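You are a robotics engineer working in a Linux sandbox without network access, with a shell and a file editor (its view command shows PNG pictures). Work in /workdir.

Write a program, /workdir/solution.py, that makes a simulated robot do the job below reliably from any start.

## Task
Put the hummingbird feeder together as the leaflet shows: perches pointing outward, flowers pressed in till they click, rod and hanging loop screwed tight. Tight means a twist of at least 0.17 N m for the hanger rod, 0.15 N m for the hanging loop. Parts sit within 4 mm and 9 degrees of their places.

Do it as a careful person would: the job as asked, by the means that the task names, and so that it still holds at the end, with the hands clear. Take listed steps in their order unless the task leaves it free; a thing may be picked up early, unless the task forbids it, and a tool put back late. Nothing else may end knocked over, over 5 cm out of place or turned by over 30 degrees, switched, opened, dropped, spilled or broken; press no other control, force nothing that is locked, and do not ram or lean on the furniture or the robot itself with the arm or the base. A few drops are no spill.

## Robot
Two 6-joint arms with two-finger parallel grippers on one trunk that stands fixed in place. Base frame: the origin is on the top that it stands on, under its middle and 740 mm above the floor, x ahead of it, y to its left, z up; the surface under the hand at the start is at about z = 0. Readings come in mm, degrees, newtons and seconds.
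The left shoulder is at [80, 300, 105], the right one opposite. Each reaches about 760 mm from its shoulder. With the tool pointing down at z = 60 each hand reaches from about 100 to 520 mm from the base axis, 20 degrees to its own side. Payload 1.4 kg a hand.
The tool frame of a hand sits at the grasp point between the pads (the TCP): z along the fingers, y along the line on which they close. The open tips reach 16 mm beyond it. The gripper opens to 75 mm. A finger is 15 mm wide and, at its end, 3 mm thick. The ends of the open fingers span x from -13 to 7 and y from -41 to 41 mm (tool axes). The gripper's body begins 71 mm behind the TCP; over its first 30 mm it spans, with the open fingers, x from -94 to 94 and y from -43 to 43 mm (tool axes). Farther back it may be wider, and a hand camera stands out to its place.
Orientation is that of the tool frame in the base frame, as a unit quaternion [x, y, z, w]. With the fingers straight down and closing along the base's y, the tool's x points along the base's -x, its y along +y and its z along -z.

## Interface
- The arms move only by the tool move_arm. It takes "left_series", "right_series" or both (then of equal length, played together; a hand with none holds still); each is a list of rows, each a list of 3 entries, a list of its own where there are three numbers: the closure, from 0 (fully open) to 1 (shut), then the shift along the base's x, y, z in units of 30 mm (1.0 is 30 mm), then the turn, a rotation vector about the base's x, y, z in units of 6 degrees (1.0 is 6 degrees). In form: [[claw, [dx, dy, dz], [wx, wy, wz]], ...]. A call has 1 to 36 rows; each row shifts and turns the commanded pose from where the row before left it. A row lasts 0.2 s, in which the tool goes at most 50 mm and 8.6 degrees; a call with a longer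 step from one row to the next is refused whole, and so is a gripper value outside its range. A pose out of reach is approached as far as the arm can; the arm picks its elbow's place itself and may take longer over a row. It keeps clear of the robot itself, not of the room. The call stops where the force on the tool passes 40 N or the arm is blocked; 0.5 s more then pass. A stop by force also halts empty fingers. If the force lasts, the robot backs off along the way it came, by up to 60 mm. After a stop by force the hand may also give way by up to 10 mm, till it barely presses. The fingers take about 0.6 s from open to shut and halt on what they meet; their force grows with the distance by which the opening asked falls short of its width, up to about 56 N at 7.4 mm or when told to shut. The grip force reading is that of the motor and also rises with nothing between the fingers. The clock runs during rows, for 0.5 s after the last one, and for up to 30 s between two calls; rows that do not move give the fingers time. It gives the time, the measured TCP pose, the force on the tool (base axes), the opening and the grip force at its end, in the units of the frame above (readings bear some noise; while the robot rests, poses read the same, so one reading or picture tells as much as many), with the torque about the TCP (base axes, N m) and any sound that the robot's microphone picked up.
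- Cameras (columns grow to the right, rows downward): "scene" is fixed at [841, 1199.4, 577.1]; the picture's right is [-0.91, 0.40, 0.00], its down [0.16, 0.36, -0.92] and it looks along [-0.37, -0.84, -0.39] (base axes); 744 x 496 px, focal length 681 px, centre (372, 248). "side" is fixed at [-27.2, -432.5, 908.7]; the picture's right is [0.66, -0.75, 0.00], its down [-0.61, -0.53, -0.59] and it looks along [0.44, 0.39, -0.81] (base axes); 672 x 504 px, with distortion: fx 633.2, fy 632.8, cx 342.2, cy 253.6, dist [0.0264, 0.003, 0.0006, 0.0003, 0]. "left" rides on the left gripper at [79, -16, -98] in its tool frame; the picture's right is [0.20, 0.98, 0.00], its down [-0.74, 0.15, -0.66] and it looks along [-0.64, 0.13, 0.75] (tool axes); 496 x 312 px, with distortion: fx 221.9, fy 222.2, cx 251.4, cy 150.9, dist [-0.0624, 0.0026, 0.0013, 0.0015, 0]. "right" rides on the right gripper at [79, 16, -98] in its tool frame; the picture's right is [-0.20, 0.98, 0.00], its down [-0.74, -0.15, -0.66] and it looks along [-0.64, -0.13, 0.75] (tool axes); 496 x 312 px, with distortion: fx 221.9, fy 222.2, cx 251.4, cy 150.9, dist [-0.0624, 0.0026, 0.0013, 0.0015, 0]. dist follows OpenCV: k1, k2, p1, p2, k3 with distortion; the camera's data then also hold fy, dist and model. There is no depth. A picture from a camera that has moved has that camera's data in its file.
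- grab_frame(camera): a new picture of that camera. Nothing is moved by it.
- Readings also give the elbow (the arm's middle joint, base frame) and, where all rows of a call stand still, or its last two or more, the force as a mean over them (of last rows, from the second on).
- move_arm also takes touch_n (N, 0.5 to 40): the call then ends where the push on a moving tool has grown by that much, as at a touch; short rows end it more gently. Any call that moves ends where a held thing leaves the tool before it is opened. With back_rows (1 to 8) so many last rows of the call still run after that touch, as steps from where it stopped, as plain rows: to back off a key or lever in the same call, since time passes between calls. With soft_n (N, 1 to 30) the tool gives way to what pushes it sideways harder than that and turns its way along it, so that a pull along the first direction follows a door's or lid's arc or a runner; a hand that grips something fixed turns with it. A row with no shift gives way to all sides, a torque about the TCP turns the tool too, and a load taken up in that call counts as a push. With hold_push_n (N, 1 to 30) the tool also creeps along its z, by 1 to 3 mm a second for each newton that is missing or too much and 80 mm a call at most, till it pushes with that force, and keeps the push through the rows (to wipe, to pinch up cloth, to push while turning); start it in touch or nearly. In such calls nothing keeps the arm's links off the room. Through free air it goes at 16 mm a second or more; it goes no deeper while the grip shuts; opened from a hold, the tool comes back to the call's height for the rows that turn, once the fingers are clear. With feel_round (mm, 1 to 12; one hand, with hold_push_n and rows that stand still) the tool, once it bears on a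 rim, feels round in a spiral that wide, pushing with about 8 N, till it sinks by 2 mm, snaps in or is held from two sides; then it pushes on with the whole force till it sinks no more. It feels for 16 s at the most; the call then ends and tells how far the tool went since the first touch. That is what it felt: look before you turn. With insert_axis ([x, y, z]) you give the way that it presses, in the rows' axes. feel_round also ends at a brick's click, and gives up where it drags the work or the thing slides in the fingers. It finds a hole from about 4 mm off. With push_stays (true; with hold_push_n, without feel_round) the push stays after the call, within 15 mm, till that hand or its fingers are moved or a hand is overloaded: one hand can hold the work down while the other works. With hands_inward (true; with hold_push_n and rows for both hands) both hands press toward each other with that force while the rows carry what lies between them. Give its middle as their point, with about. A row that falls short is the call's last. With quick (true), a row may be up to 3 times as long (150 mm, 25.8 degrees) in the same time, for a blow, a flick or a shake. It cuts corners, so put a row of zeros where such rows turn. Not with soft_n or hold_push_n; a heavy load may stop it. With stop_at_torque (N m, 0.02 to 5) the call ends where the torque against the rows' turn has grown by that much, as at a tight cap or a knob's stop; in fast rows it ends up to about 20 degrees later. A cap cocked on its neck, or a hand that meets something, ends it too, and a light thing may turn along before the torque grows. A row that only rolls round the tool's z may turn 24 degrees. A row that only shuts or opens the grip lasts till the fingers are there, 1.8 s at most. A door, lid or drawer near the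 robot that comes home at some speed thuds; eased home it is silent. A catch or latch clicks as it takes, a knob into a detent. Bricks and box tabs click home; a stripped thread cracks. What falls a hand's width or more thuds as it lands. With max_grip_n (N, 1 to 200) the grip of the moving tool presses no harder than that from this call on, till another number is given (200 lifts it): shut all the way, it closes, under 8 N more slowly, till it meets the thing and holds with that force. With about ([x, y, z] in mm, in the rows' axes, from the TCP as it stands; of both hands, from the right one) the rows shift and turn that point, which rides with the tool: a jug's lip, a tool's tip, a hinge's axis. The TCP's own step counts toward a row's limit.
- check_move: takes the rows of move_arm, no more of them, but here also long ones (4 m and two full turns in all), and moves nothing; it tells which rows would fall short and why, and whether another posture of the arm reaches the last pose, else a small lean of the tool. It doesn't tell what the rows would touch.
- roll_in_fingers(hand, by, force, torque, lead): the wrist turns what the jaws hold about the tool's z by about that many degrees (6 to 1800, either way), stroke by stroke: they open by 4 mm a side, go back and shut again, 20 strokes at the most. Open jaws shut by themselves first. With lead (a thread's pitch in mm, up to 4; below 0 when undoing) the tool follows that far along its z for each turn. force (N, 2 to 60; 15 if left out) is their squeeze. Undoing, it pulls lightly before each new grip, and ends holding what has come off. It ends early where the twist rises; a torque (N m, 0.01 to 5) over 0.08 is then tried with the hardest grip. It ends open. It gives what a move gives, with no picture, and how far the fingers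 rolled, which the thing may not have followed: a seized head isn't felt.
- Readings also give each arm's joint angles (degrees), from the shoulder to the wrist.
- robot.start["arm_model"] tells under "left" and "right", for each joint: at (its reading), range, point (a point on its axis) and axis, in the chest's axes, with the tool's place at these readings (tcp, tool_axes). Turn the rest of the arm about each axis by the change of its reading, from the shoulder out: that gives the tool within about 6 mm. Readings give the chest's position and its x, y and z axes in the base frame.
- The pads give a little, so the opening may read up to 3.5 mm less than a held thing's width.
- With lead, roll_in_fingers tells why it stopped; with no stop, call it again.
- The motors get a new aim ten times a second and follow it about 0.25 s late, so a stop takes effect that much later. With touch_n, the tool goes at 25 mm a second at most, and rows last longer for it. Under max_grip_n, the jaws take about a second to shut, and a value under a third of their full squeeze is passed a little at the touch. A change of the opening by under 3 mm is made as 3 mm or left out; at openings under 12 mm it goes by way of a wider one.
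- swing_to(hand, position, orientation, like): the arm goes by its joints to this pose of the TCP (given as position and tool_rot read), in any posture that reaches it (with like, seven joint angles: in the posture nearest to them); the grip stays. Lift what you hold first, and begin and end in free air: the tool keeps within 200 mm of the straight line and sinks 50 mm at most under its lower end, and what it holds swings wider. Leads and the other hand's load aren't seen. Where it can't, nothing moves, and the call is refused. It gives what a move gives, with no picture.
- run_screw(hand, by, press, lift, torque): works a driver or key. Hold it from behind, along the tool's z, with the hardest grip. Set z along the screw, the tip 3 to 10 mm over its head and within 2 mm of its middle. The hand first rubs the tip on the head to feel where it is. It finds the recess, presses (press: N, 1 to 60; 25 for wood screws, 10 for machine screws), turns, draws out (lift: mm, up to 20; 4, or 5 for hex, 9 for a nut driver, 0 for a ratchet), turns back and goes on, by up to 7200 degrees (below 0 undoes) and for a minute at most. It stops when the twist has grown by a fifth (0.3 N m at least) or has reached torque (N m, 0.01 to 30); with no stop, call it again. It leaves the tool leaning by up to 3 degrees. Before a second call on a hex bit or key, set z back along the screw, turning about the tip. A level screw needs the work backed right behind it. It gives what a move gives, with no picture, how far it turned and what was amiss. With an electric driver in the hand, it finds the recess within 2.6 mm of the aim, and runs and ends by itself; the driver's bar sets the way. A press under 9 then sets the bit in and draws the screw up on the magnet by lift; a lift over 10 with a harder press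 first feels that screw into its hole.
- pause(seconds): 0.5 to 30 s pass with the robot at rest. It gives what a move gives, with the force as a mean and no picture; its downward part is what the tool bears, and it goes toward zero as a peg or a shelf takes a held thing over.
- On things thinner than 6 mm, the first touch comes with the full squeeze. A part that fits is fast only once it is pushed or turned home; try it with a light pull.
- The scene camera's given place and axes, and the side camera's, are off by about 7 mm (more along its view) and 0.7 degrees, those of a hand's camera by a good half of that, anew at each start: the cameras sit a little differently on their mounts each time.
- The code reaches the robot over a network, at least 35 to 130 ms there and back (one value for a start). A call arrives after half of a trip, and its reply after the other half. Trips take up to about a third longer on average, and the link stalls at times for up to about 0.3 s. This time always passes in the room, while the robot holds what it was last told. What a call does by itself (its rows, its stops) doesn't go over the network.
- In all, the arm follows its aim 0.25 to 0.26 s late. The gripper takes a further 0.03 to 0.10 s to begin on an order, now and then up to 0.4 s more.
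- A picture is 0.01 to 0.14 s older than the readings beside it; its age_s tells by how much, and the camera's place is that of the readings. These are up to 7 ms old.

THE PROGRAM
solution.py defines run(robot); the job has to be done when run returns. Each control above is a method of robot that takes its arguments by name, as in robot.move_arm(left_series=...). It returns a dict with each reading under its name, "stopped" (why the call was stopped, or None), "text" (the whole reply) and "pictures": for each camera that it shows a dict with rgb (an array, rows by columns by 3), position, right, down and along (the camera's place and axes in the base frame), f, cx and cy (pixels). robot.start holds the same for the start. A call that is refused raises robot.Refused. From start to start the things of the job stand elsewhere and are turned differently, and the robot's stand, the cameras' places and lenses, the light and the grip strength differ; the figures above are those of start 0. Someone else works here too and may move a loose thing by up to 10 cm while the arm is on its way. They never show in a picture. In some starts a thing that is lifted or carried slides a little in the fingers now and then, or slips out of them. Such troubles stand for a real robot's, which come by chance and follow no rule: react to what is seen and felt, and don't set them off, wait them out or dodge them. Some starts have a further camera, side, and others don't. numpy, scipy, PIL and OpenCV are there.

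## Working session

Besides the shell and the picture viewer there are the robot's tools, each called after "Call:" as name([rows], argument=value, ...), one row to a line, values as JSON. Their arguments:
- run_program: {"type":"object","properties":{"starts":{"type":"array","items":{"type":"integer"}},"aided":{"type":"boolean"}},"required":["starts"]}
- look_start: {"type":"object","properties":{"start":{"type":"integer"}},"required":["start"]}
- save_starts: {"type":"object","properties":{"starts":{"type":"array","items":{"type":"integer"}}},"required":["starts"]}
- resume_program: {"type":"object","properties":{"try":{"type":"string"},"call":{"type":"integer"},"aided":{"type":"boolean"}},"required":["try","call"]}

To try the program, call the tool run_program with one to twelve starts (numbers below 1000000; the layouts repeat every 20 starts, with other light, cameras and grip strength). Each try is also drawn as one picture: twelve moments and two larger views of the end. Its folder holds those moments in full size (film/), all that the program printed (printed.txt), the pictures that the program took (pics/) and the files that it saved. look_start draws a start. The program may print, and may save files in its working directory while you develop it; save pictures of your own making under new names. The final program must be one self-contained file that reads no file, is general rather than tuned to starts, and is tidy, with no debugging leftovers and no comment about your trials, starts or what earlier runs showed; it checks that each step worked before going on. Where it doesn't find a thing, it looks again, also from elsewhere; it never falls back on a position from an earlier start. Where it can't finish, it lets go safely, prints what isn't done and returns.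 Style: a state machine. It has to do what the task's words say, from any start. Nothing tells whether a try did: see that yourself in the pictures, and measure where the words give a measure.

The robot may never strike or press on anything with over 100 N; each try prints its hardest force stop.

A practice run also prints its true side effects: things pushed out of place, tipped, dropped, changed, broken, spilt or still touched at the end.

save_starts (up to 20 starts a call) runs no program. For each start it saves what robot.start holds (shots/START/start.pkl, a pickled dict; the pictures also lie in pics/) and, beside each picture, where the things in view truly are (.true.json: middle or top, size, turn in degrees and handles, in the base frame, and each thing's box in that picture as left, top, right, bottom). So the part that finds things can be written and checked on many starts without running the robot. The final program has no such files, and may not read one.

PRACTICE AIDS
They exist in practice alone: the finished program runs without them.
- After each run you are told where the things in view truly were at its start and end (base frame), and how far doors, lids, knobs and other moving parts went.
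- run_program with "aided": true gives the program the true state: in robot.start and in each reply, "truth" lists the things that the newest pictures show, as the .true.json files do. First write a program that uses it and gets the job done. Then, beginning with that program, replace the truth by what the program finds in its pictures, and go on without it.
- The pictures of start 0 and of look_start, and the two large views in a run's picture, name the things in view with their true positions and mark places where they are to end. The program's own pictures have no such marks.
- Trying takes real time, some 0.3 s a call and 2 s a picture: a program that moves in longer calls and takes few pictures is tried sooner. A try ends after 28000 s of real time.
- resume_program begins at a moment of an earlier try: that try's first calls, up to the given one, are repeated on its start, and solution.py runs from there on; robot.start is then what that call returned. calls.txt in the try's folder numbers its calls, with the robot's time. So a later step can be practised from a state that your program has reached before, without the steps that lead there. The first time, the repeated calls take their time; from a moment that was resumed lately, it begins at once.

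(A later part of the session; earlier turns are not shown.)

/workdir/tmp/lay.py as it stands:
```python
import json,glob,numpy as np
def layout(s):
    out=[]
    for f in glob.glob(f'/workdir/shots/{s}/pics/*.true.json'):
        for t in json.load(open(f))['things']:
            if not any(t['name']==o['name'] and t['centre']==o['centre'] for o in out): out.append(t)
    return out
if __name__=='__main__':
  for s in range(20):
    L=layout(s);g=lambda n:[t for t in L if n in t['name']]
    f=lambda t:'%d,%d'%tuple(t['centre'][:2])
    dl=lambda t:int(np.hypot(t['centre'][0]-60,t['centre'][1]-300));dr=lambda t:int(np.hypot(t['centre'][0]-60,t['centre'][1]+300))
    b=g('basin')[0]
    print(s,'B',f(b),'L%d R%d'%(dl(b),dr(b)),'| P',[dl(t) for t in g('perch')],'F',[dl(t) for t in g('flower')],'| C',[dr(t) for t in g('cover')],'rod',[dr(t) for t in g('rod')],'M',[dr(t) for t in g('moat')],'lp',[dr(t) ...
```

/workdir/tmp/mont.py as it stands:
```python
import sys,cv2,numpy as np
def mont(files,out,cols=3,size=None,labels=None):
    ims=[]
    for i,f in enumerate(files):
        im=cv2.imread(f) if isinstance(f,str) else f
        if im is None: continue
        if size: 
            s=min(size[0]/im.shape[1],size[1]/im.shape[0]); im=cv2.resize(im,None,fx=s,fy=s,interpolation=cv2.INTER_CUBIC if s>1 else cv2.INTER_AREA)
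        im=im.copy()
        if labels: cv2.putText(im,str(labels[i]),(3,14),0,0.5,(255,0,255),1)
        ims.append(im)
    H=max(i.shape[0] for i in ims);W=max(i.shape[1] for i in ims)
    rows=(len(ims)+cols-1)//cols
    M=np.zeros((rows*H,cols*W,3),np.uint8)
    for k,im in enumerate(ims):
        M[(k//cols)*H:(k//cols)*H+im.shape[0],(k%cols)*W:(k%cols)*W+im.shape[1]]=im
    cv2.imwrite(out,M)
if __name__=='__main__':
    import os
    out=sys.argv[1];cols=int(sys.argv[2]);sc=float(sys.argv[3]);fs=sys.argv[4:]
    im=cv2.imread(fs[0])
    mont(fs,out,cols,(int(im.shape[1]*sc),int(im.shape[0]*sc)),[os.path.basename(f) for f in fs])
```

```bash
cd /workdir && cat src/p40_arm.py src/p50_world.py
```

```text
# ---------------------------------------------------------------- moving an arm
STIFFNESS = np.array([80, 80, 80, 10, 10, 10.0])                 # N m for a radian
FRICTION = np.array([0.29, 0.32, 0.32, 0.52, 0.58, 0.48]) * DEG  # how far an unloaded joint trails its aim
DRAG = 0.115 / STIFFNESS                                         # and how much farther for a N m of load
GIVE = np.array([0.04, 0.04, 0.05, 0.33, 0.7, 0.4]) * DEG        # unread bending for a N m
PLAY = np.array([0.1, 0.05, 0.01, 0.01, 0.03, 0.05]) * DEG       # unread slack in the gears
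FREE = np.zeros(6)


class Trouble(Exception):
    """A step did not work out; the state machine decides what to try next."""


class Lag:
    """How far each joint comes to rest behind its aim, learnt as the arm moves."""

    def __init__(self):
        self.weights = np.tile([1.0, 0.0, 0.0], (6, 1))
        self.doubt = np.tile(np.diag([0.15, 0.4, 0.12 * DEG]) ** 2, (6, 1, 1))

    @staticmethod
    def terms(load, direction):
        return np.stack([direction * (FRICTION + DRAG * np.abs(load)), DRAG * load, np.ones_like(load)], -1)

    def expect(self, load, direction):
        return (self.terms(load, direction) * self.weights).sum(-1)

    def learn(self, joints, load, direction, lag):
        misses = np.clip(lag - self.expect(load, direction), -0.5 * DEG, 0.5 * DEG)
        for k in np.flatnonzero(joints):
            terms = self.terms(load, direction)[k]
            gain = self.doubt[k] @ terms / (terms @ self.doubt[k] @ terms + (0.18 * DEG) ** 2)
            self.weights[k] += gain * misses[k]
            self.doubt[k] += np.diag([0.01, 0.02, 0.015 * DEG]) ** 2 - np.outer(gain, terms @ self.doubt[k])


class Arm:
    """One arm. Poses are true ones: the readings are corrected by what calibration has found."""

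    def __init__(self, robot, name):
        self.robot, self.name, self.side = robot, name, SIDES[name]
        self.base, self.offsets, self.mount = np.eye(4), np.zeros(6), stated_mount(self.side)
        self.lag, self.direction = Lag(), np.zeros(6)
        self.push = FREE               # force and torque that the tool is told to exert
        self.closure, self.squeeze = 0.0, 200
        self.load = self.hold = None   # the thing in the fingers, and its pose in the tool's frame
        self.sounds = []
        self.take(robot.start)
        self.aim = self.read.copy()

    def take(self, reply):
        self.reply, key = reply, self.name + "_"
        self.read = inverse(self.side, pose(Rotation.from_quat(reply[key + "tool_rot"]).as_matrix(), reply[key + "position"]))
        self.felt = np.r_[reply.get(key + "mean force", reply[key + "wrist_force"]), reply[key + "ft_torque"]]
        self.width = reply[key + "grip_width"]
        self.sounds += [str(v) for k, v in reply.items() if "sound" in k]

    def torques(self, q, wrench):
        return jacobian(self.side, q).T @ (wrench * [1e-3, 1e-3, 1e-3, 1, 1, 1]) if wrench.any() else np.zeros(6)

    @property
    def bent(self):
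        """The joint angles as read, with the bending and slack that the motors don't see."""
        load = weight_torques(self.side, self.read) - self.torques(self.read, self.push)
        return self.read + GIVE * load - PLAY * self.direction

    @property
    def q(self):
        return self.bent + self.offsets

    @property
    def pose(self):
        return self.tools(self.q)[0]

    def tools(self, Q):
        return self.base @ link_frames(self.side, Q)[-1]

    def reach(self, tools):
        return inverse(self.side, inv(self.base) @ tools)

    def body(self, Q, tool_balls):
        """Balls that fill the whole arm, for each of some postures."""
        return np.concatenate([carry(self.base @ F, balls) for F, balls in zip(link_frames(self.side, Q), LINK_BALLS + [tool_balls])], 1)

    def balls(self, width=None):
        balls = hand_balls(self.side, self.width if width is None else width)
        return balls if self.load is None else np.vstack([balls, carry(self.hold[None], self.load.kind.balls)[0]])

    def resync(self):
        """Gives the arm an absolute aim where it stands, in free air."""
        T = forward(self.side, self.read)
        self.aim = self.read.copy()
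        self.take(self.robot.swing_to(hand=self.name, position=T[:3, 3].tolist(),
                                      orientation=Rotation.from_matrix(T[:3, :3]).as_quat().tolist()))

    def rows(self, aims):
        rows, before = [], forward(self.side, self.aim)
        for T in link_frames(self.side, aims)[-1]:
            step, turn = (T[:3, 3] - before[:3, 3]) / 30, rotvec(T[:3, :3] @ before[:3, :3].T) / (6 * DEG)
            parts = int(max(norm(step) / 1.6, norm(turn) / 1.4)) + 1
            rows += [[self.closure, (step / parts).tolist(), (turn / parts).tolist()]] * parts
            before = T
        return rows

    def send(self, aims, still=2):
        """Plays joint aims, one a row; raises Trouble if the robot did not go through with them."""
        aims = np.clip(aims, LOWEST + 0.3 * DEG, HIGHEST - 0.3 * DEG)
        rows = self.rows(aims) + [[self.closure, [0, 0, 0], [0, 0, 0]]] * still
        for first in range(0, len(rows), 36):
            reply = self.robot.move_arm(**{self.name + "_series": rows[first:first + 36]}, max_grip_n=self.squeeze)
            self.take(reply)
            short = [k for k in reply if "out of reach" in k]
            if reply["stopped"] or short:
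                self.aim = self.read.copy()
                raise Trouble(f"the {self.name} arm was stopped: {reply['stopped'] or short[0]}")
        self.aim = aims[-1].copy()

    def follow(self, path, push=None, still=2, free=True):
        """Goes through true joint angles, each joint led by its lag, while what the tool exerts goes over to push."""
        push = self.push if push is None else push
        at, run, aims = self.q, np.zeros(6), []
        for q, share in zip(path, np.linspace(0, 1, len(path) + 1)[1:]):
            effort = self.torques(q, self.push + share * (push - self.push))
            load = weight_torques(self.side, q) - effort
            step = np.where(np.abs(q - at) > 0.06 * DEG, q - at, 0)
            run = np.where(step * run < 0, step, run + step)
            at, self.direction = at + step, np.where(run, np.sign(run), self.direction)
            aims.append(q - self.offsets - GIVE * load + PLAY * self.direction + effort / STIFFNESS
                        + self.lag.expect(load, np.clip(run / (0.15 * DEG), -1, 1)))
        self.push = push
        self.send(np.array(aims), still)
        if free and still >= 2 and not push.any():
            self.lag.learn(np.abs(run) > 0.7 * DEG, load, self.direction, self.aim - self.read)

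    def straight(self, A, B, step=8.0, turn=3.0):
        """Joint angles along the straight way between two poses."""
        count = int(max(np.array(gap(A, B)) / (step, turn))) + 1
        path = self.reach(np.array([blend(A, B, (k + 1) / count) for k in range(count)]))
        if room_in_joints(path).min() < -4:
            raise Trouble(f"the {self.name} arm cannot go straight there")
        return path

    def line(self, T, step=8.0, **how):
        self.follow(self.straight(self.pose, T, step), **how)

    def travel(self, corners):
        """Goes by the joints through corner postures, easing in and out of each leg."""
        path, at = [], self.q
        for q in corners:
            tools = self.tools(np.linspace(at, q, 9))
            length = np.sum([gap(A, B) for A, B in zip(tools, tools[1:])], 0)
            count = int(max(length / (32, 6.2))) + 2
            t = np.arange(1, count + 1) / count
            path += list(at + (t - 0.5 * np.sin(2 * np.pi * t) / (2 * np.pi))[:, None] * (q - at))
            at = q
        self.follow(np.array(path))

    def grip(self, width, squeeze=200):
        self.closure, self.squeeze = float(np.clip(1 - width / WIDEST, 0, 1)), squeeze
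        self.send(self.aim[None], 2)

    def picture(self):
        """A view through the hand's camera, with the fingers as what blocks it."""
        view = View(self.robot.grab_frame(camera=self.name)["pictures"][self.name], self.pose @ self.mount,
                    (finger_mesh(self.width) + jaw_base_mesh(self.width)).at(inv(self.mount)))
        view.arm, view.bent, view.opening = self, self.bent, self.width
        return view
# ---------------------------------------------------------------- things and the room they take
def block(x0, x1, y0, y1, z0, z1, T=np.eye(4)):
    low, high = np.array([x0, y0, z0], float), np.array([x1, y1, z1], float)
    return inv(T @ shift(*(low + high) / 2)), (high - low) / 2, 0.0


def drum(r, z0, z1, T=np.eye(4)):
    return block(-r, r, -r, r, z0, z1, T)[:2] + (r,)


def distance_to(solids, points):
    """Signed distance from points to the nearest of some blocks and drums."""
    nearest = np.full(len(points), np.inf)
    for frame, half, rounding in solids:
        x, y, z = (np.abs(apply(frame, points)) - half + (rounding, rounding, 0)).T
        flat = np.hypot(np.maximum(x, 0), np.maximum(y, 0)) + np.minimum(np.maximum(x, y), 0) - rounding
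        nearest = np.minimum(nearest, np.hypot(np.maximum(flat, 0), np.maximum(z, 0)) + np.minimum(np.maximum(flat, z), 0))
    return nearest


class Kind:
    """A sort of thing: its mesh for the cameras and its solids for keeping clear of it."""

    def __init__(self, name, mesh, solids):
        self.name, self.mesh, self.solids = name, mesh, solids
        self.centre = (mesh.V.min(0) + mesh.V.max(0)) / 2
        self.size = np.linalg.norm(mesh.V - self.centre, axis=1).max()
        ends = mesh.V[mesh.edges()[0]]
        points = np.vstack([ends[:, 0] + t * (ends[:, 1] - ends[:, 0]) for t in (0, 0.25, 0.5, 0.75)])
        points = points[np.unique(np.round(points / (self.size / 3.5)), axis=0, return_index=True)[1]]
        self.balls = np.c_[points, np.full(len(points), 2.0)]


QUARTERS = [pose(rz(k * np.pi / 2)) for k in range(4)]
BASIN = Kind("basin", make_basin(), [drum(71.3, 0, RIM_Z), block(-95, 95, -9, 9, 9, SOCKET_Z), block(-9, 9, -95, 95, 9, SOCKET_Z),
                                     drum(9, 0, 51.2), drum(3, 0, 68)])
COVER = Kind("cover", make_cover(), [drum(74.5, 0, 5.6), drum(16.8, 0, 19.6)])
FLOWER = Kind("flower", make_flower(), [drum(4.4, 0, 12), drum(14.8, 11.4, 19.3), drum(5.5, 12, 21)])
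PERCH = Kind("perch", make_perch(), [block(-4, 4, -4, 4, 0, 17), block(-6.7, 6.7, -6.7, 6.7, 16.5, 30),
                                     block(0, 32, -2.9, 2.9, 22, 27.8), block(29.4, 35.2, -21, 21, 22, 27.8)])
MOAT = Kind("moat", make_moat(), [drum(25, 0, 19.6)])
ROD = Kind("rod", make_rod(), [drum(12.3, 0, 17), drum(4, 0, 72), drum(9.3, 72, 75.5), drum(2.8, 0, 107)])
LOOP = Kind("loop", make_loop(), [drum(10.3, 0, 17), drum(16.7, -2.5, 2.5, pose(rx(np.pi / 2), (0, 0, 34)))])


class Thing:
    """Something on the table. Once it is mounted, place is its pose in the basin's frame."""

    def __init__(self, kind, T):
        self.kind, self.T, self.place = kind, T, None

    @property
    def centre(self):
        return apply(self.T, self.kind.centre)


STAND = [drum(62, 0, 150, shift(60, 300 * side)) for side in (1, -1)] + [drum(62, 0, 70), drum(28, 0, 900)]


class World:
    def __init__(self, arms):
        self.arms, self.things = arms, []

    def all(self, kind):
        return [thing for thing in self.things if thing.kind is kind]

    def other(self, arm):
        return next(a for a in self.arms if a is not arm)

    def clearance(self, arm, Q, tool_balls, skip=(), other=True, far=45.0):
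        """For each posture, the least distance from the arm to the table, the things and the rest of the robot."""
        balls = arm.body(Q, tool_balls)
        centres, radii = balls[..., :3], balls[..., 3] + 0.4 * np.clip(balls[..., 3] - 4, 0, 10)
        room = np.minimum(centres[..., 2] - radii, far)
        carried = [a.load for a in self.arms]
        for thing in self.things:
            if thing not in skip and thing not in carried:
                close = ((centres - thing.centre) ** 2).sum(-1) < (thing.kind.size + radii + far) ** 2
                room[close] = np.minimum(room[close], distance_to(thing.kind.solids, apply(inv(thing.T), centres[close])) - radii[close])
        upper, links = len(LINK_BALLS[0]), sum(map(len, LINK_BALLS[:2]))
        close = centres[..., 0] < 125 + radii + far
        close[:, :links] = False
        room[close] = np.minimum(room[close], distance_to(STAND, centres[close]) - radii[close])
        big = links + np.flatnonzero(radii[0, links:] > 8)
        room = np.minimum(room.min(1), ball_gaps(balls[:, big], balls[:, :upper]))
        if other:
            mate = self.other(arm)
            theirs = mate.body(mate.q, mate.balls())
            room = np.minimum(room, ball_gaps(coarse(balls), coarse(theirs)) - 15)
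        return room

    def way(self, arm, goal, tool_balls):
        """Corner postures of a way to a goal posture, as high and wide of things as is handy."""
        start = arm.q
        ends = self.clearance(arm, np.array([start, goal]), tool_balls)

        def strain(a, b, wish):
            """The cost of a leg; infinite if it comes too near anything."""
            Q = np.linspace(a, b, int(np.abs((b - a) * LEVERS).sum() / 16) + 2)
            away = np.abs((Q[:, None] - [start, goal]) * LEVERS).sum(-1)
            need = np.minimum((np.minimum(ends, wish) - 1.5 + 0.005 * (wish - 5) * away).min(1), wish)
            room = self.clearance(arm, Q, tool_balls)
            return np.inf if (room < need).any() else 16 * (1 + 5 * (1 - room / 45)).sum()

        def cost(corners, wish):
            total = 60 * len(corners)
            for a, b in zip([start] + corners, corners):
                total += strain(a, b, wish) if total < np.inf else 0
            return total

        def lifted(q, share):
            return q + share * (RAISED - q) * (0, 1, 1, 0.5, 0, 0)

        def astray(q):
            return np.clip(lifted(q, random.uniform()) + random.normal(0, 0.3, 6) * random.uniform(), LOWEST + 0.1, HIGHEST - 0.1)

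        plain = [[goal], [lifted((start + goal) / 2, 0.4), goal]] + [[lifted(start, s), lifted(goal, s), goal] for s in (0.2, 0.45, 1)]
        random = np.random.default_rng(0)
        for wish in (16, 10, 5):
            for batch in range(5):
                ways = [[astray(start), astray(goal), goal] for _ in range(10)] if batch else plain
                costs = [cost(corners, wish) for corners in ways]
                if min(costs) < np.inf:
                    return ways[int(np.argmin(costs))]
        raise Trouble(f"no free way for the {arm.name} arm")

    def go(self, arm, goal):
        """Takes an arm to a tool pose or a posture through free air."""
        arm.travel(self.way(arm, goal if goal.ndim == 1 else arm.reach(goal), arm.balls()))

    def park(self, arm):
        q = RAISED + (arm.side * 40 * DEG, 0, 0, 0, 0, 0)
        if np.abs(arm.q - q).max() > 8 * DEG:
            self.go(arm, q)


RAISED = np.array([0, -22, 62, 75, 0, 0]) * DEG
LEVERS = np.array([450, 450, 400, 260, 180, 130.0])


def coarse(balls):
    """Fewer balls for the same body: the small ones are thinned out and swollen."""
    small = np.flatnonzero(balls[0, :, 3] <= 8)
    return np.concatenate([np.delete(balls, small, 1), balls[:, small[::5]] + (0, 0, 0, 5)], 1)


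def ball_gaps(A, B):
    """The least gap between two sets of balls, for each of a stack of postures."""
    squares = (A[..., :3] ** 2).sum(-1)[..., None] + (B[..., :3] ** 2).sum(-1)[:, None] - 2 * A[..., :3] @ B[..., :3].transpose(0, 2, 1)
    return (np.sqrt(np.maximum(squares, 0)) - A[..., 3:] - B[:, None, :, 3]).min((1, 2))
```

```bash
cd /workdir && cat src/p60_calib.py tmp/dev.py tmp/vlib.py tmp/shapes.py
```

```text
# ---------------------------------------------------------------- calibration
def vantages(world, arm, point, near, far, count=500, room=25.0, steepest=55, seed=0):
    """Postures, drawn at random, from which the hand's camera sees a point between the open fingers."""
    random = np.random.default_rng(seed)
    lean, toward, roll = random.uniform(0, 1, (3, count)) * [[steepest * DEG], [2 * np.pi], [2 * np.pi]]
    tools = spins(2, toward) @ spins(1, lean) @ spins(2, roll) @ pose(DOWNWARD)
    seen = np.c_[random.uniform(-0.12, 0.12, count), random.uniform(-0.38, -0.25, count), np.ones(count)]
    seen = apply(arm.mount, seen * random.uniform(near, far, (count, 1)))
    tools[:, :3, 3] = point - np.einsum("nij,nj->ni", tools[:, :3, :3], seen)
    eyes = (tools @ arm.mount)[:, :3, 3]
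    Q = arm.reach(tools)
    Q = Q[(room_in_joints(Q) > 6) & (np.abs(Q[:, 4]) < 62 * DEG) & (unit(eyes - point)[:, 2] > 0.5)]
    return Q[world.clearance(arm, Q, arm.balls()) >= room] if len(Q) else Q


def finger_shadow(arm):
    """The pixels of a hand's camera that its own open gripper covers, with a margin."""
    view = View(arm.robot.start["pictures"][arm.name], stated_mount(arm.side))
    return view, cv2.dilate(view.silhouette(finger_mesh(WIDEST) + jaw_base_mesh(WIDEST)), np.ones((17, 17), np.uint8)) > 0


def lookouts(world, arm, spots, count, seed=0):
    """High postures from which the hand's camera gets several good looks at each of some spots."""
    random = np.random.default_rng(seed)
    Q = random.uniform(np.array([-75, -40, 25, 20, -70, -112]) * DEG, np.array([75, 60, 120, 82, 70, 112]) * DEG, (12000, 6))
    cameras = arm.tools(Q) @ arm.mount
    Q = Q[(cameras[:, 2, 2] < -0.72) & (np.abs(cameras[:, 2, 3] - 340) < 110) & (room_in_joints(Q) > 5)][:500]
    Q = Q[world.clearance(arm, Q, arm.balls()) >= 35]
    view, shadow = finger_shadow(arm)
    quality = []
    for camera in arm.tools(Q) @ arm.mount:
        P = apply(inv(camera), spots)
        pixels, sight = view.pixels(P), spots - camera[:3, 3]
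        seen = view.inside(pixels, 18) & (P[:, 2] > 0.6 * np.linalg.norm(P, axis=1))
        seen[seen] = ~shadow[tuple(pixels[seen, ::-1].astype(int).T)]
        quality.append(seen * np.minimum(330 / np.linalg.norm(P, axis=1), 1) ** 2 * np.clip(-2.5 * unit(sight)[:, 2] - 0.8, 0, 1))
    chosen, wanted = [], np.ones(len(spots))
    while len(chosen) < min(count, len(Q)):
        apart = np.min([np.linalg.norm(Q - q, axis=1) for q in chosen] + [np.ones(len(Q))], 0)
        best = int(np.argmax(quality @ wanted * apart))
        chosen.append(Q[best])
        wanted = wanted * (1 - 0.7 * quality[best])
    return tour(arm.q, chosen)


def tour(start, postures):
    """Postures in a handy order."""
    order, left = [start], list(postures)
    while left:
        order.append(left.pop(int(np.abs((np.array(left) - order[-1]) * LEVERS).sum(1).argmin())))
    return order[1:]


def varied(Q, start, count):
    """Some of the postures, far apart from each other, in a handy order."""
    weights, chosen = np.array([1, 1, 1, 1.5, 1.5, 0.6]), [Q[np.linalg.norm(Q - Q.mean(0), axis=1).argmin()]]
    while len(chosen) < min(count, len(Q)):
        chosen.append(Q[np.linalg.norm((Q[:, None] - chosen) * weights, axis=2).min(1).argmax()])
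    return tour(start, chosen)


def whitener(info, shift_mm, turn_deg):
    """Scales a pose's misfit by its uncertainty, with a floor for what the models leave out."""
    return np.linalg.cholesky(np.linalg.inv(np.linalg.inv(info) + np.linalg.inv(spread(shift_mm, turn_deg)))).T


def fit_fingers(arm, views):
    """Where an arm's own open fingers lie in its pictures, in the frame of the stated camera mount."""
    mount, mesh = stated_mount(arm.side), finger_mesh(WIDEST, BLACK)
    own = [copy.copy(view) for view in views if view.arm is arm and view.opening > WIDEST - 0.5][-6:]
    for view in own:
        view.T, view.blockers = mount, jaw_base_mesh(WIDEST).at(inv(mount))
    return fit(own, mesh, np.eye(4), spread(4, 0.35), reach=16, centre=mount[:3, 3])


class Sighting:
    """A level-standing thing as fitted in one view, in the frame of that view's camera."""

    def __init__(self, view, thing, found):
        self.arm, self.bent, self.thing = view.arm, view.bent, thing
        self.T = inv(view.T) @ found.T
        self.scale = whitener(found.info, 0.4, 0.12) @ np.kron(np.eye(2), view.T[:3, :3])


CALIBRATION_SPREAD = np.r_[4, 4, 4, np.array([0.3, 0.3, 0.3, 0.7, 0.5, 0.5, 2.5, 2.5, 2.5, 0.3, 0.6]) * DEG, 4, 4, 4]


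def arm_model(side, x):
    """Base, joint offsets and camera mount for parameters in units of their usual spread."""
    mount_shift, mount_turn, offsets, lean, tcp_shift = np.split(x * CALIBRATION_SPREAD, [3, 6, 12, 14])
    R, q = rx(lean[0]) @ ry(lean[1] - 0.8 * DEG), np.array([0, 25, 76, 79, 0, 0]) * DEG
    base = pose(R, forward(side, q)[:3, 3] + tcp_shift - R @ forward(side, q + offsets)[:3, 3])
    return base, offsets, shift(*mount_shift) @ stated_mount(side) @ pose(rotation(mount_turn))


def calibrate(arms, sightings, fingers):
    """Sets the arms' models and the things' poses so that all sightings agree. Returns each one's misfit."""
    things = list(dict.fromkeys(s.thing for s in sightings))
    size = len(CALIBRATION_SPREAD)
    order = [k for arm in arms for k, s in enumerate(sightings) if s.arm is arm]

    def placed(x):
        return {thing: pose(rz(turn * DEG + heading(thing.T[:3, 0])), (thing.T[0, 3] + dx, thing.T[1, 3] + dy, 0))
                for thing, (dx, dy, turn) in zip(things, x[size * len(arms):].reshape(-1, 3))}

    def misfits(x):
        poses, seen, own = placed(x), [], []
        for arm, values in zip(arms, np.split(x[:size * len(arms)], len(arms))):
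            base, offsets, mount = arm_model(arm.side, values)
            mine = [s for s in sightings if s.arm is arm]
            cameras = base @ link_frames(arm.side, np.array([s.bent for s in mine]) + offsets)[-1] @ mount
            expected, found = np.linalg.inv(cameras) @ [poses[s.thing] for s in mine], np.array([s.T for s in mine])
            shifts = [((a - b) @ np.r_[s.thing.kind.centre, 1])[:3] for a, b, s in zip(expected, found, mine)]
            turns = rotvec(expected[:, :3, :3] @ found[:, :3, :3].transpose(0, 2, 1))
            seen += [s.scale @ miss for s, miss in zip(mine, np.c_[shifts, turns])]
            stated = stated_mount(arm.side)
            own.append(whitener(fingers[arm].info, 0.4, 0.25) @ difference(stated @ inv(mount), fingers[arm].T, stated[:3, 3]))
        return np.array(seen + own)

    x = np.zeros(size * len(arms) + 3 * len(things))
    weights = np.r_[np.ones(size * len(arms)), np.full(3 * len(things), 0.02)]
    for tolerance in (30, 2.5):
        x = least_squares(lambda x: np.r_[misfits(x).ravel(), x * weights], x, loss="cauchy", f_scale=tolerance, ftol=1e-4, max_nfev=25).x
    result = np.linalg.norm(misfits(x), axis=1)[np.argsort(order)]
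    for thing, T in placed(x).items():
        thing.T = T
    for arm, values in zip(arms, np.split(x[:size * len(arms)], len(arms))):
        arm.base, arm.offsets, arm.mount = arm_model(arm.side, values)
    return result


import sys,glob,pickle,time,json,os
sys.path.insert(0,'/workdir/tmp')
for _f in sorted(glob.glob('/workdir/src/p[0-9][0-9]_*.py')): exec(compile(open(_f).read(),_f,'exec'))
from mont import mont
np.set_printoptions(precision=2,suppress=True,linewidth=200)
def overlay(view,items,half=None,size=380,gam=0.7,centre=None,others=None):
    """items: list of (mesh,T)"""
    outs=[Outline(view,m,T,others,500) for m,T in items]
    px=np.vstack([o.pixel for o in outs])
    if centre is None: centre=(px.min(0)+px.max(0))/2 if len(px) else view.centre
    if half is None: half=(px.max(0)-px.min(0)).max()/2+8 if len(px) else 100
    s=size/2/half
    M=np.array([[s,0,(half-centre[0])*s],[0,s,(half-centre[1])*s]],float)
    im=cv2.warpAffine(np.ascontiguousarray(view.rgb[:,:,::-1]),M,(size,size),flags=cv2.INTER_CUBIC)
    im=(255*(np.clip(im,0,255)/255.)**gam).astype(np.uint8)
    for o in outs:
        for p,b in zip(o.pixel,o.border()):
            q=(p-centre+half)*s
            cv2.circle(im,(int(q[0]*16),int(q[1]*16)),14,(255,0,255) if b else (255,255,0),-1,cv2.LINE_AA,4)
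    return im
def label(im,t):
    cv2.putText(im,str(t),(3,14),0,0.5,(0,0,0),3);cv2.putText(im,str(t),(3,14),0,0.5,(255,255,255),1);return im
from xlib import *
class A0:
    def __init__(s,side,c): s.side=side;s.base,s.offsets,s.mount=c
    def cam(s,bent): return s.base@forward(s.side,bent+s.offsets)@s.mount
def load_views(f):
    V,C=pickle.load(open(f,'rb'));A={1:A0(1,C[0]),-1:A0(-1,C[1])};out=[]
    for d in V:
        a=A[d['side']];v=View(d['pic'],a.cam(d['bent']),(finger_mesh(d['opening'])+jaw_base_mesh(d['opening'])).at(inv(a.mount)))
        v.arm,v.bent,v.opening,v.tag=a,d['bent'],d['opening'],d['tag'];out.append(v)
    return out,A
def crop(v,p,mm,size=330,gam=.75):
    c=v.project(p)[0];half=mm*222/apply(inv(v.T),p)[2];s=size/2/half
    im=cv2.warpAffine(np.ascontiguousarray(v.rgb[:,:,::-1]),np.array([[s,0,(half-c[0])*s],[0,s,(half-c[1])*s]],float),(size,size),flags=cv2.INTER_CUBIC)
    return (255*(np.clip(im,0,255)/255.)**gam).astype(np.uint8)
from dev import *
def basin(p):
    bowl=lathe([(p['r0'],0),(p['ro'],p['z1']),(p['ro'],p['h']),(p['ri'],p['h']),(p['rf'],p['zf'])],GREEN,48)
    w=p['lw']/2
    lug=loft([rect(66,p['lx'],-w,w,p['lz0']),rect(66,p['lx'],-w,w,p['lz']),rect(p['sx']-p['s']/2,p['sx']+p['s']/2,-p['s']/2,p['s']/2,p['lz']),rect(p['sx']-p['s']/2,p['sx']+p['s']/2,-p['s']/2,p['s']/2,p['lz']-12)],GREEN)
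    post=box(-p['pw']/2,p['pw']/2,-p['pw']/2,p['pw']/2,2,p['pz'],GREEN)
    return bowl+fourfold(lug)+post+lathe([(p['sr'],p['pz']-1),(p['sr'],p['top']-.8),(p['sr']-.8,p['top'])],BRASS,12)
BASIN=dict(r0=66,z1=8,ro=73,h=32,ri=65,rf=65,zf=5,lw=20,lx=95,lz0=0,lz=24,sx=85,s=9,pw=14,pz=54,sr=3,top=68)
def cover(p):
    m=loft([circle(p['r'],0,48),circle(p['r'],p['t'],48),circle(p['hr'],p['t'],48),circle(p['hr'],p['h'],48),square(p['s'],p['h'],48),square(p['s'],0,48)],RED,True)
    return m+fourfold(lathe([(p['fr'],p['t']-.5),(p['fr'],p['t']+.03)],HOLE,12).at(shift(p['fx'])))
COVER=dict(r=74.5,t=5,hr=14,h=20,s=14,fr=4,fx=50)
def flower(p):
    a=np.radians(np.arange(40)*9.);d=wrap(a,2*np.pi/5)
    r=p['c']*np.cos(d)+np.sqrt(p['r']**2-(p['c']*np.sin(d))**2)
    ring=lambda z:np.c_[r*np.cos(a),r*np.sin(a),0*a+z]
    return loft([ring(p['z0']),ring(p['z1'])],YELLOW)+lathe([(p['tr'],0),(p['sr'],p['tz']),(p['sr'],p['z0']+1)],YELLOW,16)+lathe([(p['er'],p['z1']-1),(p['er'],p['top'])],ORANGE,16)
FLOWER=dict(c=8.5,r=7,z0=12,z1=20,tr=2.5,tz=3,sr=4,er=6,top=21)
def perch(p):
    sq=lambda s,z:rect(-s/2,s/2,-s/2,s/2,z)
    m=loft([sq(p['tip'],0),sq(p['peg'],p['tz']),sq(p['peg'],p['z0']+1)],BLACK)+box(-p['bx']/2,p['bx']/2,-p['by']/2,p['by']/2,p['z0'],p['top'],BLACK)
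    m=m+lathe([(p['ar'],0),(p['ar'],p['L'])],BLACK,12).at(pose(ry(np.pi/2),(0,0,p['az'])))
    return m+lathe([(p['br'],-p['w']),(p['br'],p['w'])],BLACK,12).at(pose(rx(np.pi/2),(p['L'],0,p['az'])))
PERCH=dict(tip=6.5,peg=8,tz=3,z0=16,bx=13,by=13,top=31,ar=2.5,L=33,az=22,br=2.5,w=21)
def moat(p): return lathe([(p['r'],0),(p['r'],p['h']),(p['ri'],p['h']),(p['ri'],p['f']),(p['tr'],p['f']),(p['tr'],p['th']),(p['hr'],p['th']),(p['hr'],0)],COPPER,32,True)
MOAT=dict(r=25,h=20,ri=22,f=3,tr=7,th=20,hr=3.4)
def rod(p): return lathe([(p['br'],0),(p['br'],p['bz']),(p['r'],p['cz']),(p['r'],p['f0']),(p['fr'],p['f0']),(p['fr'],p['f1']),(p['tr'],p['f1']),(p['tr'],p['top'])],BRASS,20)
ROD=dict(br=12,bz=16,r=4,cz=22,f0=72,fr=8,f1=75,tr=3,top=107)
def loop(p):
    m=lathe([(p['hr'],10),(p['hr'],0),(p['br'],0),(p['br'],p['bz']),(p['nr'],p['cz'])],BRASS,20)
    a=np.arange(10)*2*np.pi/10
    return m+lathe(list(zip(p['R']+p['r']*np.cos(a),p['r']*np.sin(a))),BRASS,20,True).at(pose(rx(np.pi/2),(0,0,p['z'])))
LOOP=dict(hr=3.2,br=10,bz=16,nr=4,cz=21,R=14,r=3,z=34)
def calibrate(make,p,views,Ts,fixed=(),rounds=6,sig=2.0,reach0=8):
    p=dict(p);p0=dict(p);keys=[k for k in p if k not in fixed];Ts=list(Ts)
    for it in range(rounds):
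        m=make(p);dV=[(make({**p,k:p[k]+.01}).V-m.V)/.01 for k in keys]
        n=len(keys);H=np.eye(n)/sig**2;g=np.array([p0[k]-p[k] for k in keys])/sig**2;sc=[];res=[]
        for i,v in enumerate(views):
            f=fit([v],m,Ts[i],spread(10,8),reach=reach0 if it<2 else 4);T=Ts[i]=f.T;sc.append(f.score)
            o=Outline(v,m,T,None,600)
            if len(o.point)<10: continue
            blur=max(0.7,3*.7**it)
            off,J=pixel_jacobian(v,T,o,T[:3,3]);miss,w=match(edge_candidates(v,o,6),off,blur)
            Jp=np.stack([(((d[o.edge[:,0]]*(1-o.t)+d[o.edge[:,1]]*o.t)@T[:3,:3].T)*J[:,:3]).sum(1) for d in dV],1)
            res.append(np.sqrt((w*miss**2).sum()/w.sum()));w=w*min(o.spacing/4,1)/(.7*blur)**2
            A=J.T@(J*w[:,None])+spread(10,8);B=J.T@(Jp*w[:,None]);Ai=np.linalg.inv(A)
            H+=Jp.T@(Jp*w[:,None])-B.T@Ai@B;g+=Jp.T@(w*miss)-B.T@Ai@(J.T@(w*miss))
        st=np.linalg.solve(H,g)
        for k,d in zip(keys,st):p[k]+=d
    sd=np.sqrt(np.diag(np.linalg.inv(H)))
    print(' '.join('%s=%.2f(%.2f)'%(k,p[k],s) for k,s in zip(keys,sd)));print(np.array(sc),np.array(res))
    return p,Ts
```

```bash
cd /workdir && cat tmp/xlib.py solution.py
```

```text
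# experiment helpers (aided)
from dev import *
from lay import layout
KN={'feeder basin':BASIN,'feeder cover':COVER,'feeding flower':FLOWER,'bird perch':PERCH,'ant moat':MOAT,'hanger rod':ROD,'hanging loop':LOOP}
TC={'basin':(0,0,34),'cover':(0,0,10),'flower':(0,0,10.5),'perch':(14.5,0,15.5),'moat':(0,0,10),'rod':(0,0,53.5),'loop':(0,0,25.5)}
LEAF=Kind('leaflet',box(-210,210,-96,96,0,265,WOOD),[block(-225,225,-12,40,0,330,pose(rx(-36*DEG),(0,-100,0)))])
def tpose(t):
    k=KN[t['name']];R=rz(t['yaw']*DEG)@(ry if k is not LOOP else rx)(t['tilt']*DEG)
    return pose(R,np.array(t['centre'])-R@TC[k.name])
def truth_world(arms,things):
    W=World(arms)
    for t in things:
        if t['name'] in KN: W.things.append(Thing(KN[t['name']],tpose(t)))
        elif t['name']=='leaflet': W.things.append(Thing(LEAF,pose(rz(t['yaw']*DEG),t['centre'][:2]+[0])))
    return W
def do_calib(W,n=8):
    basin=W.all(BASIN)[0];S=[];F={}
    for arm in W.arms: arm.resync()
    for arm in W.arms: W.park(arm)
    for arm in W.arms:
        Q=vantages(W,arm,basin.centre,200,340,1500,40)
        vs=[]
        for q in varied(Q,arm.q,n):
            W.go(arm,q);v=arm.picture();vs.append(v)
            f=fit([v],BASIN.mesh,best_shift(v,BASIN.mesh,basin.T,36),spread(25,8),reach=16,most=400)
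            if f.score>.55: S.append(Sighting(v,basin,f))
        F[arm]=fit_fingers(arm,vs);W.park(arm)
    m=calibrate(W.arms,S,F)
    print('cal',basin.T[:2,3],round(heading(basin.T[:3,0])/DEG,1),np.round(m,1))
    for a in W.arms: print(a.name,a.offsets/DEG,a.base[:3,3],rotvec(a.base[:3,:3])/DEG,a.mount[:3,3]-stated_mount(a.side)[:3,3],round(F[a].score,2))
def save_state(W,name):
    pickle.dump(([{k:(v.__dict__ if k=='lag' else v) for k,v in a.__dict__.items() if k not in('robot','reply','load')} for a in W.arms],[(t.kind.name,t.T,t.place) for t in W.things],[W.things.index(a.load) if a.load else None for a in W.arms]),open(f'/workdir/tmp/st_{name}.pkl','wb'))
def load_state(robot,name):
    A,T,L=pickle.load(open(f'/workdir/tmp/st_{name}.pkl','rb'));arms=[Arm(robot,'left'),Arm(robot,'right')];W=World(arms)
    K={k.name:k for k in list(KN.values())+[LEAF]}
    for n,t,p in T: W.things.append(Thing(K[n],t));W.things[-1].place=p
    for a,d,l in zip(arms,A,L): lag=d.pop('lag',{});a.__dict__.update(d);a.lag.__dict__.update(lag);a.load=None if l is None else W.things[l]
    return W
class Counted:
    def __init__(s,robot): s.r=robot;s.n=0;s.start=robot.start;s.Refused=robot.Refused;s.last=robot.start
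    def __getattr__(s,k):
        def f(**a):
            s.n+=1;s.last=getattr(s.r,k)(**a);return s.last
        return f
def pinches(centre,closing,depth,step=10):
    out=[]
    for y in (np.array(closing,float),-np.array(closing,float)):
        z0=unit(np.cross(y,np.cross(-UP,y))) if abs(y[2])<.9 else X_AXIS
        for a in range(0,360,step):
            z=rotation(y*a*DEG)@z0
            out.append(pose(np.c_[np.cross(y,z),y,z],centre)@shift(1+(9-depth)*.4,0,-depth))
    return np.array(out)
def rate(W,arm,tools,width,lift=35,skip=(),other=False):
    up=tools.copy();up[:,2,3]+=lift
    Q0,Q1=arm.reach(tools),arm.reach(up)
    room=np.minimum(room_in_joints(Q0),room_in_joints(Q1));ok=room>3
    clear=np.full(len(tools),-9.)
    if ok.any():
        b=hand_balls(arm.side,width)
        clear[ok]=np.min([W.clearance(arm,Q0[ok]+t*(Q1-Q0)[ok],b,skip,other,15) for t in (0,.3,1)],0)
    tilt=np.arccos(np.clip(-tools[:,2,2],-1,1))/DEG
    return np.where(ok&(clear>.5),3*np.exp(-room/8)+4*np.exp(-np.maximum(clear,0)/2.5)+(tilt/40)**2,np.inf),room,clear
PICS=[]
def shot(v,items,text='',**k): PICS.append(label(overlay(v,items,**k),text))
def flush(name='m.png',cols=5):
    if PICS: mont(PICS,name,cols)
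def st(arm,ref=None):
    T=arm.pose
    return 'p %s%s F %s M %s w %.1f %s'%(T[:3,3] if ref is None else T[:3,3]-ref[:3,3],'' if ref is None else ' r %s'%(rotvec(T[:3,:3]@ref[:3,:3].T)/DEG),arm.felt[:3].round(1),arm.felt[3:],arm.width,arm.sounds or '')
def tr(robot,name): return [(t['centre'],t['yaw'],t['tilt']) for t in robot.last.get('truth',[]) if name in t['name']]
def near(W,kind,x,y): return min(W.all(kind),key=lambda t:np.hypot(t.centre[0]-x,t.centre[1]-y))
def choose(W,arm,thing,G,goal,w0,w1,skip=()):
    c0,_,_=rate(W,arm,G,w0);G1=goal@inv(thing.T)@G;c1,_,_=rate(W,arm,G1,w1,skip=skip)
    k=int(np.argmin(c0+c1));print('grasp',k,round(c0[k],1),round(c1[k],1),G[k][:3,2],G1[k][:3,2],G1[k][:3,0]);return inv(thing.T)@G[k]
def pick(W,arm,thing,rel,width,force,lift=40,prior=spread((10,10,1),(1,1,10))):
    arm.grip(width);W.go(arm,moved(thing.T@rel,[0,0,35]));m=thing.kind.mesh
    v=arm.picture();f=fit([v],m,best_shift(v,m,thing.T,14),prior,reach=8);shot(v,[(m,f.T)],'%.2f'%f.score)
    print('d',difference(f.T,thing.T,thing.kind.centre)*[1,1,1,57,57,57]);thing.T=f.T
    T=thing.T@rel;arm.line(T,5);arm.grip(0,force);arm.send(arm.aim[None],3);print('grip',st(arm,T),arm.reply[arm.name+'_grasp_force'])
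    arm.load,arm.hold=thing,inv(arm.pose)@thing.T
    arm.line(moved(T,[0,0,lift]))
    v=arm.picture();f=fit([v],m,arm.pose@arm.hold,spread(2,3),reach=8);shot(v,[(m,f.T)],'%.2f'%f.score)
    print('hold',difference(inv(arm.pose)@f.T,arm.hold,thing.kind.centre)*[1,1,1,57,57,57],arm.felt[:3]);arm.hold=inv(arm.pose)@f.T
def both(robot,arm,ref,place,tag,up=False,half=None,name=None,extra=None):
    m=arm.load.kind.mesh;v=arm.picture();o=m.at(arm.pose@arm.hold)
    fb=fit([v],ref.kind.mesh,ref.T,spread((4,4,2),(.5,.5,2)),reach=8,others=o if extra is None else o+extra,most=400)
    f=fit([v],m,arm.pose@arm.hold,spread(1,2),reach=4,others=ref.kind.mesh.at(fb.T))
    shot(v,[(m,f.T),(ref.kind.mesh,fb.T)],'%s %.2f %.2f'%(tag,f.score,fb.score),half=half,centre=None if half is None else v.project((ref.T@place)[:3,3]+[0,0,15])[0])
    if up: arm.hold=inv(arm.pose)@f.T;ref.T=fb.T
    rel=inv(fb.T@place)@f.T
    print(tag,'rel',rel[:3,3].round(1),(rotvec(rel[:3,:3])/DEG).round(1),'rd',(inv(ref.T@place)@arm.pose@arm.hold)[:3,3].round(1),'F',arm.felt[:3].round(1),[t for t in tr(robot,name or arm.load.kind.name) if np.hypot(*(t[0][:2]-f.T[:2,3]))<30],arm.sounds or '');return rel
def taps(robot,arm,ref,place,touch,half=None,n=8,extra=None):
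    W_=None;corr=np.zeros(3)
    for k in range(n):
        goal=ref.T@place@shift(*corr)
        arm.line(moved(goal,[0,0,touch+9])@inv(arm.hold),8,still=0)
        arm.line(moved(goal,[0,0,touch-4])@inv(arm.hold),2.0,free=False)
        rel=both(robot,arm,ref,place,k,half=half,extra=extra)
        if rel[2,3]<touch-1.8: break
        corr[:2]-=rel[:2,3]/(k+2)
    return goal
def rounds(centre,depth,leans=(0,10,20,30),axis=UP):
    out=[]
    for a in range(0,360,15):
        for l in leans:
            for s in ((1,-1) if l else (1,)): out.append(pose(rz(a*DEG)@ry(s*l*DEG)@DOWNWARD,centre)@shift(1+(9-depth)*.4,0,-depth))
    return np.array(out)
UNSEEN=Kind('unseen',box(100,900,-700,700,0,300,WOOD),[block(260,900,-700,700,0,130),block(0,900,-700,700,0,45),block(0,300,-700,700,0,340,pose(ry(35*DEG),(485,0,0)))])
TABLE_SPOTS=np.array([(x,y,10.) for x in range(80,641,40) for y in range(-600,641,40)])
def do_survey(W,n=6):
    things=W.things;W.things=[Thing(UNSEEN,np.eye(4))];vs=[]
    for arm in W.arms: arm.resync()
    for arm in W.arms: W.park(arm)
    for arm in W.arms:
        spots=TABLE_SPOTS[np.hypot(TABLE_SPOTS[:,0]-60,TABLE_SPOTS[:,1]-300*arm.side)<660]
        for q in lookouts(W,arm,spots,n): W.go(arm,q);vs.append(keep(arm.picture(),W,'survey'))
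        W.park(arm)
    W.things=things;return vs
VLOG=[]
def keep(v,W,tag):
    VLOG.append(dict(tag=tag,side=v.arm.side,bent=v.bent,opening=v.opening,other=W.other(v.arm).bent,pic=dict(rgb=v.rgb.astype(np.uint8),f=v.focal[0],fy=v.focal[1],cx=v.centre[0]+.5,cy=v.centre[1]+.5,dist=v.dist)));return v

class Mock:
    """kinematic stand-in for planner tests"""
    class Refused(Exception): pass
    def __init__(s,n):
        s.start=pickle.load(open(f'/workdir/shots/{n}/start.pkl','rb'));s.r=dict(s.start);s.r['stopped']=None;s.r['clock']=0.
        s.T={h:pose(Rotation.from_quat(s.r[h+'_tool_rot']).as_matrix(),s.r[h+'_position']) for h in SIDES}
    def out(s):
        for h,T in s.T.items(): s.r[h+'_position']=T[:3,3].tolist();s.r[h+'_tool_rot']=Rotation.from_matrix(T[:3,:3]).as_quat().tolist()
        return dict(s.r)
    def swing_to(s,**k): return s.out()
    def grab_frame(s,camera): return s.out()
    def move_arm(s,left_series=(),right_series=(),**k):
        for h,rows in (('left',left_series),('right',right_series)):
            for g,d,w in rows:
                T=s.T[h];s.T[h]=pose(rotation(np.array(w)*6*DEG)@T[:3,:3],T[:3,3]+np.array(d)*30);s.r[h+'_grip_width']=75*(1-g);s.r['clock']+=.2
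        s.r['clock']+=.6;return s.out()
import sys;sys.path.insert(0,'/workdir/tmp')
from xlib import *
def run(robot):
    robot=Counted(robot)
    arms=[Arm(robot,'left'),Arm(robot,'right')];S=int(os.getcwd().split('start')[-1]);W=truth_world(arms,layout(S%20));B=W.all(BASIN)[0]
    if not W.all(LEAF): W.things.append(Thing(LEAF,pose(rz(-np.pi/2),(600,0,0))))
    t0=time.time();do_survey(W);print('survey',robot.last['clock'],time.time()-t0)
    Ss=[];F={}
    for arm in W.arms:
        vs=[]
        for q in varied(vantages(W,arm,B.centre,200,340,1500,40),arm.q,8):
            W.go(arm,q);v=keep(arm.picture(),W,'basin');vs.append(v)
            f=fit([v],BASIN.mesh,best_shift(v,BASIN.mesh,B.T,36),spread(25,8),reach=16,most=400)
            if f.score>.55: Ss.append(Sighting(v,B,f))
        F[arm]=fit_fingers(arm,vs);W.park(arm)
    print(calibrate(W.arms,Ss,F).round(1))
    for arm in W.arms:
        mine=[t for t in W.things if t.kind is not LEAF and (t.kind is BASIN or np.sign(t.centre[1]+30)==arm.side)]
        for t in mine:
            Q=vantages(W,arm,t.centre,125,200,3000,30,60)
            if len(Q):
                for q in varied(Q,arm.q,3 if t.kind in(PERCH,FLOWER) else 7): W.go(arm,q);keep(arm.picture(),W,t.kind.name)
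        W.park(arm)
    pickle.dump((VLOG,[(a.base,a.offsets,a.mount) for a in arms]),open('v.pkl','wb'));print(len(VLOG))
```

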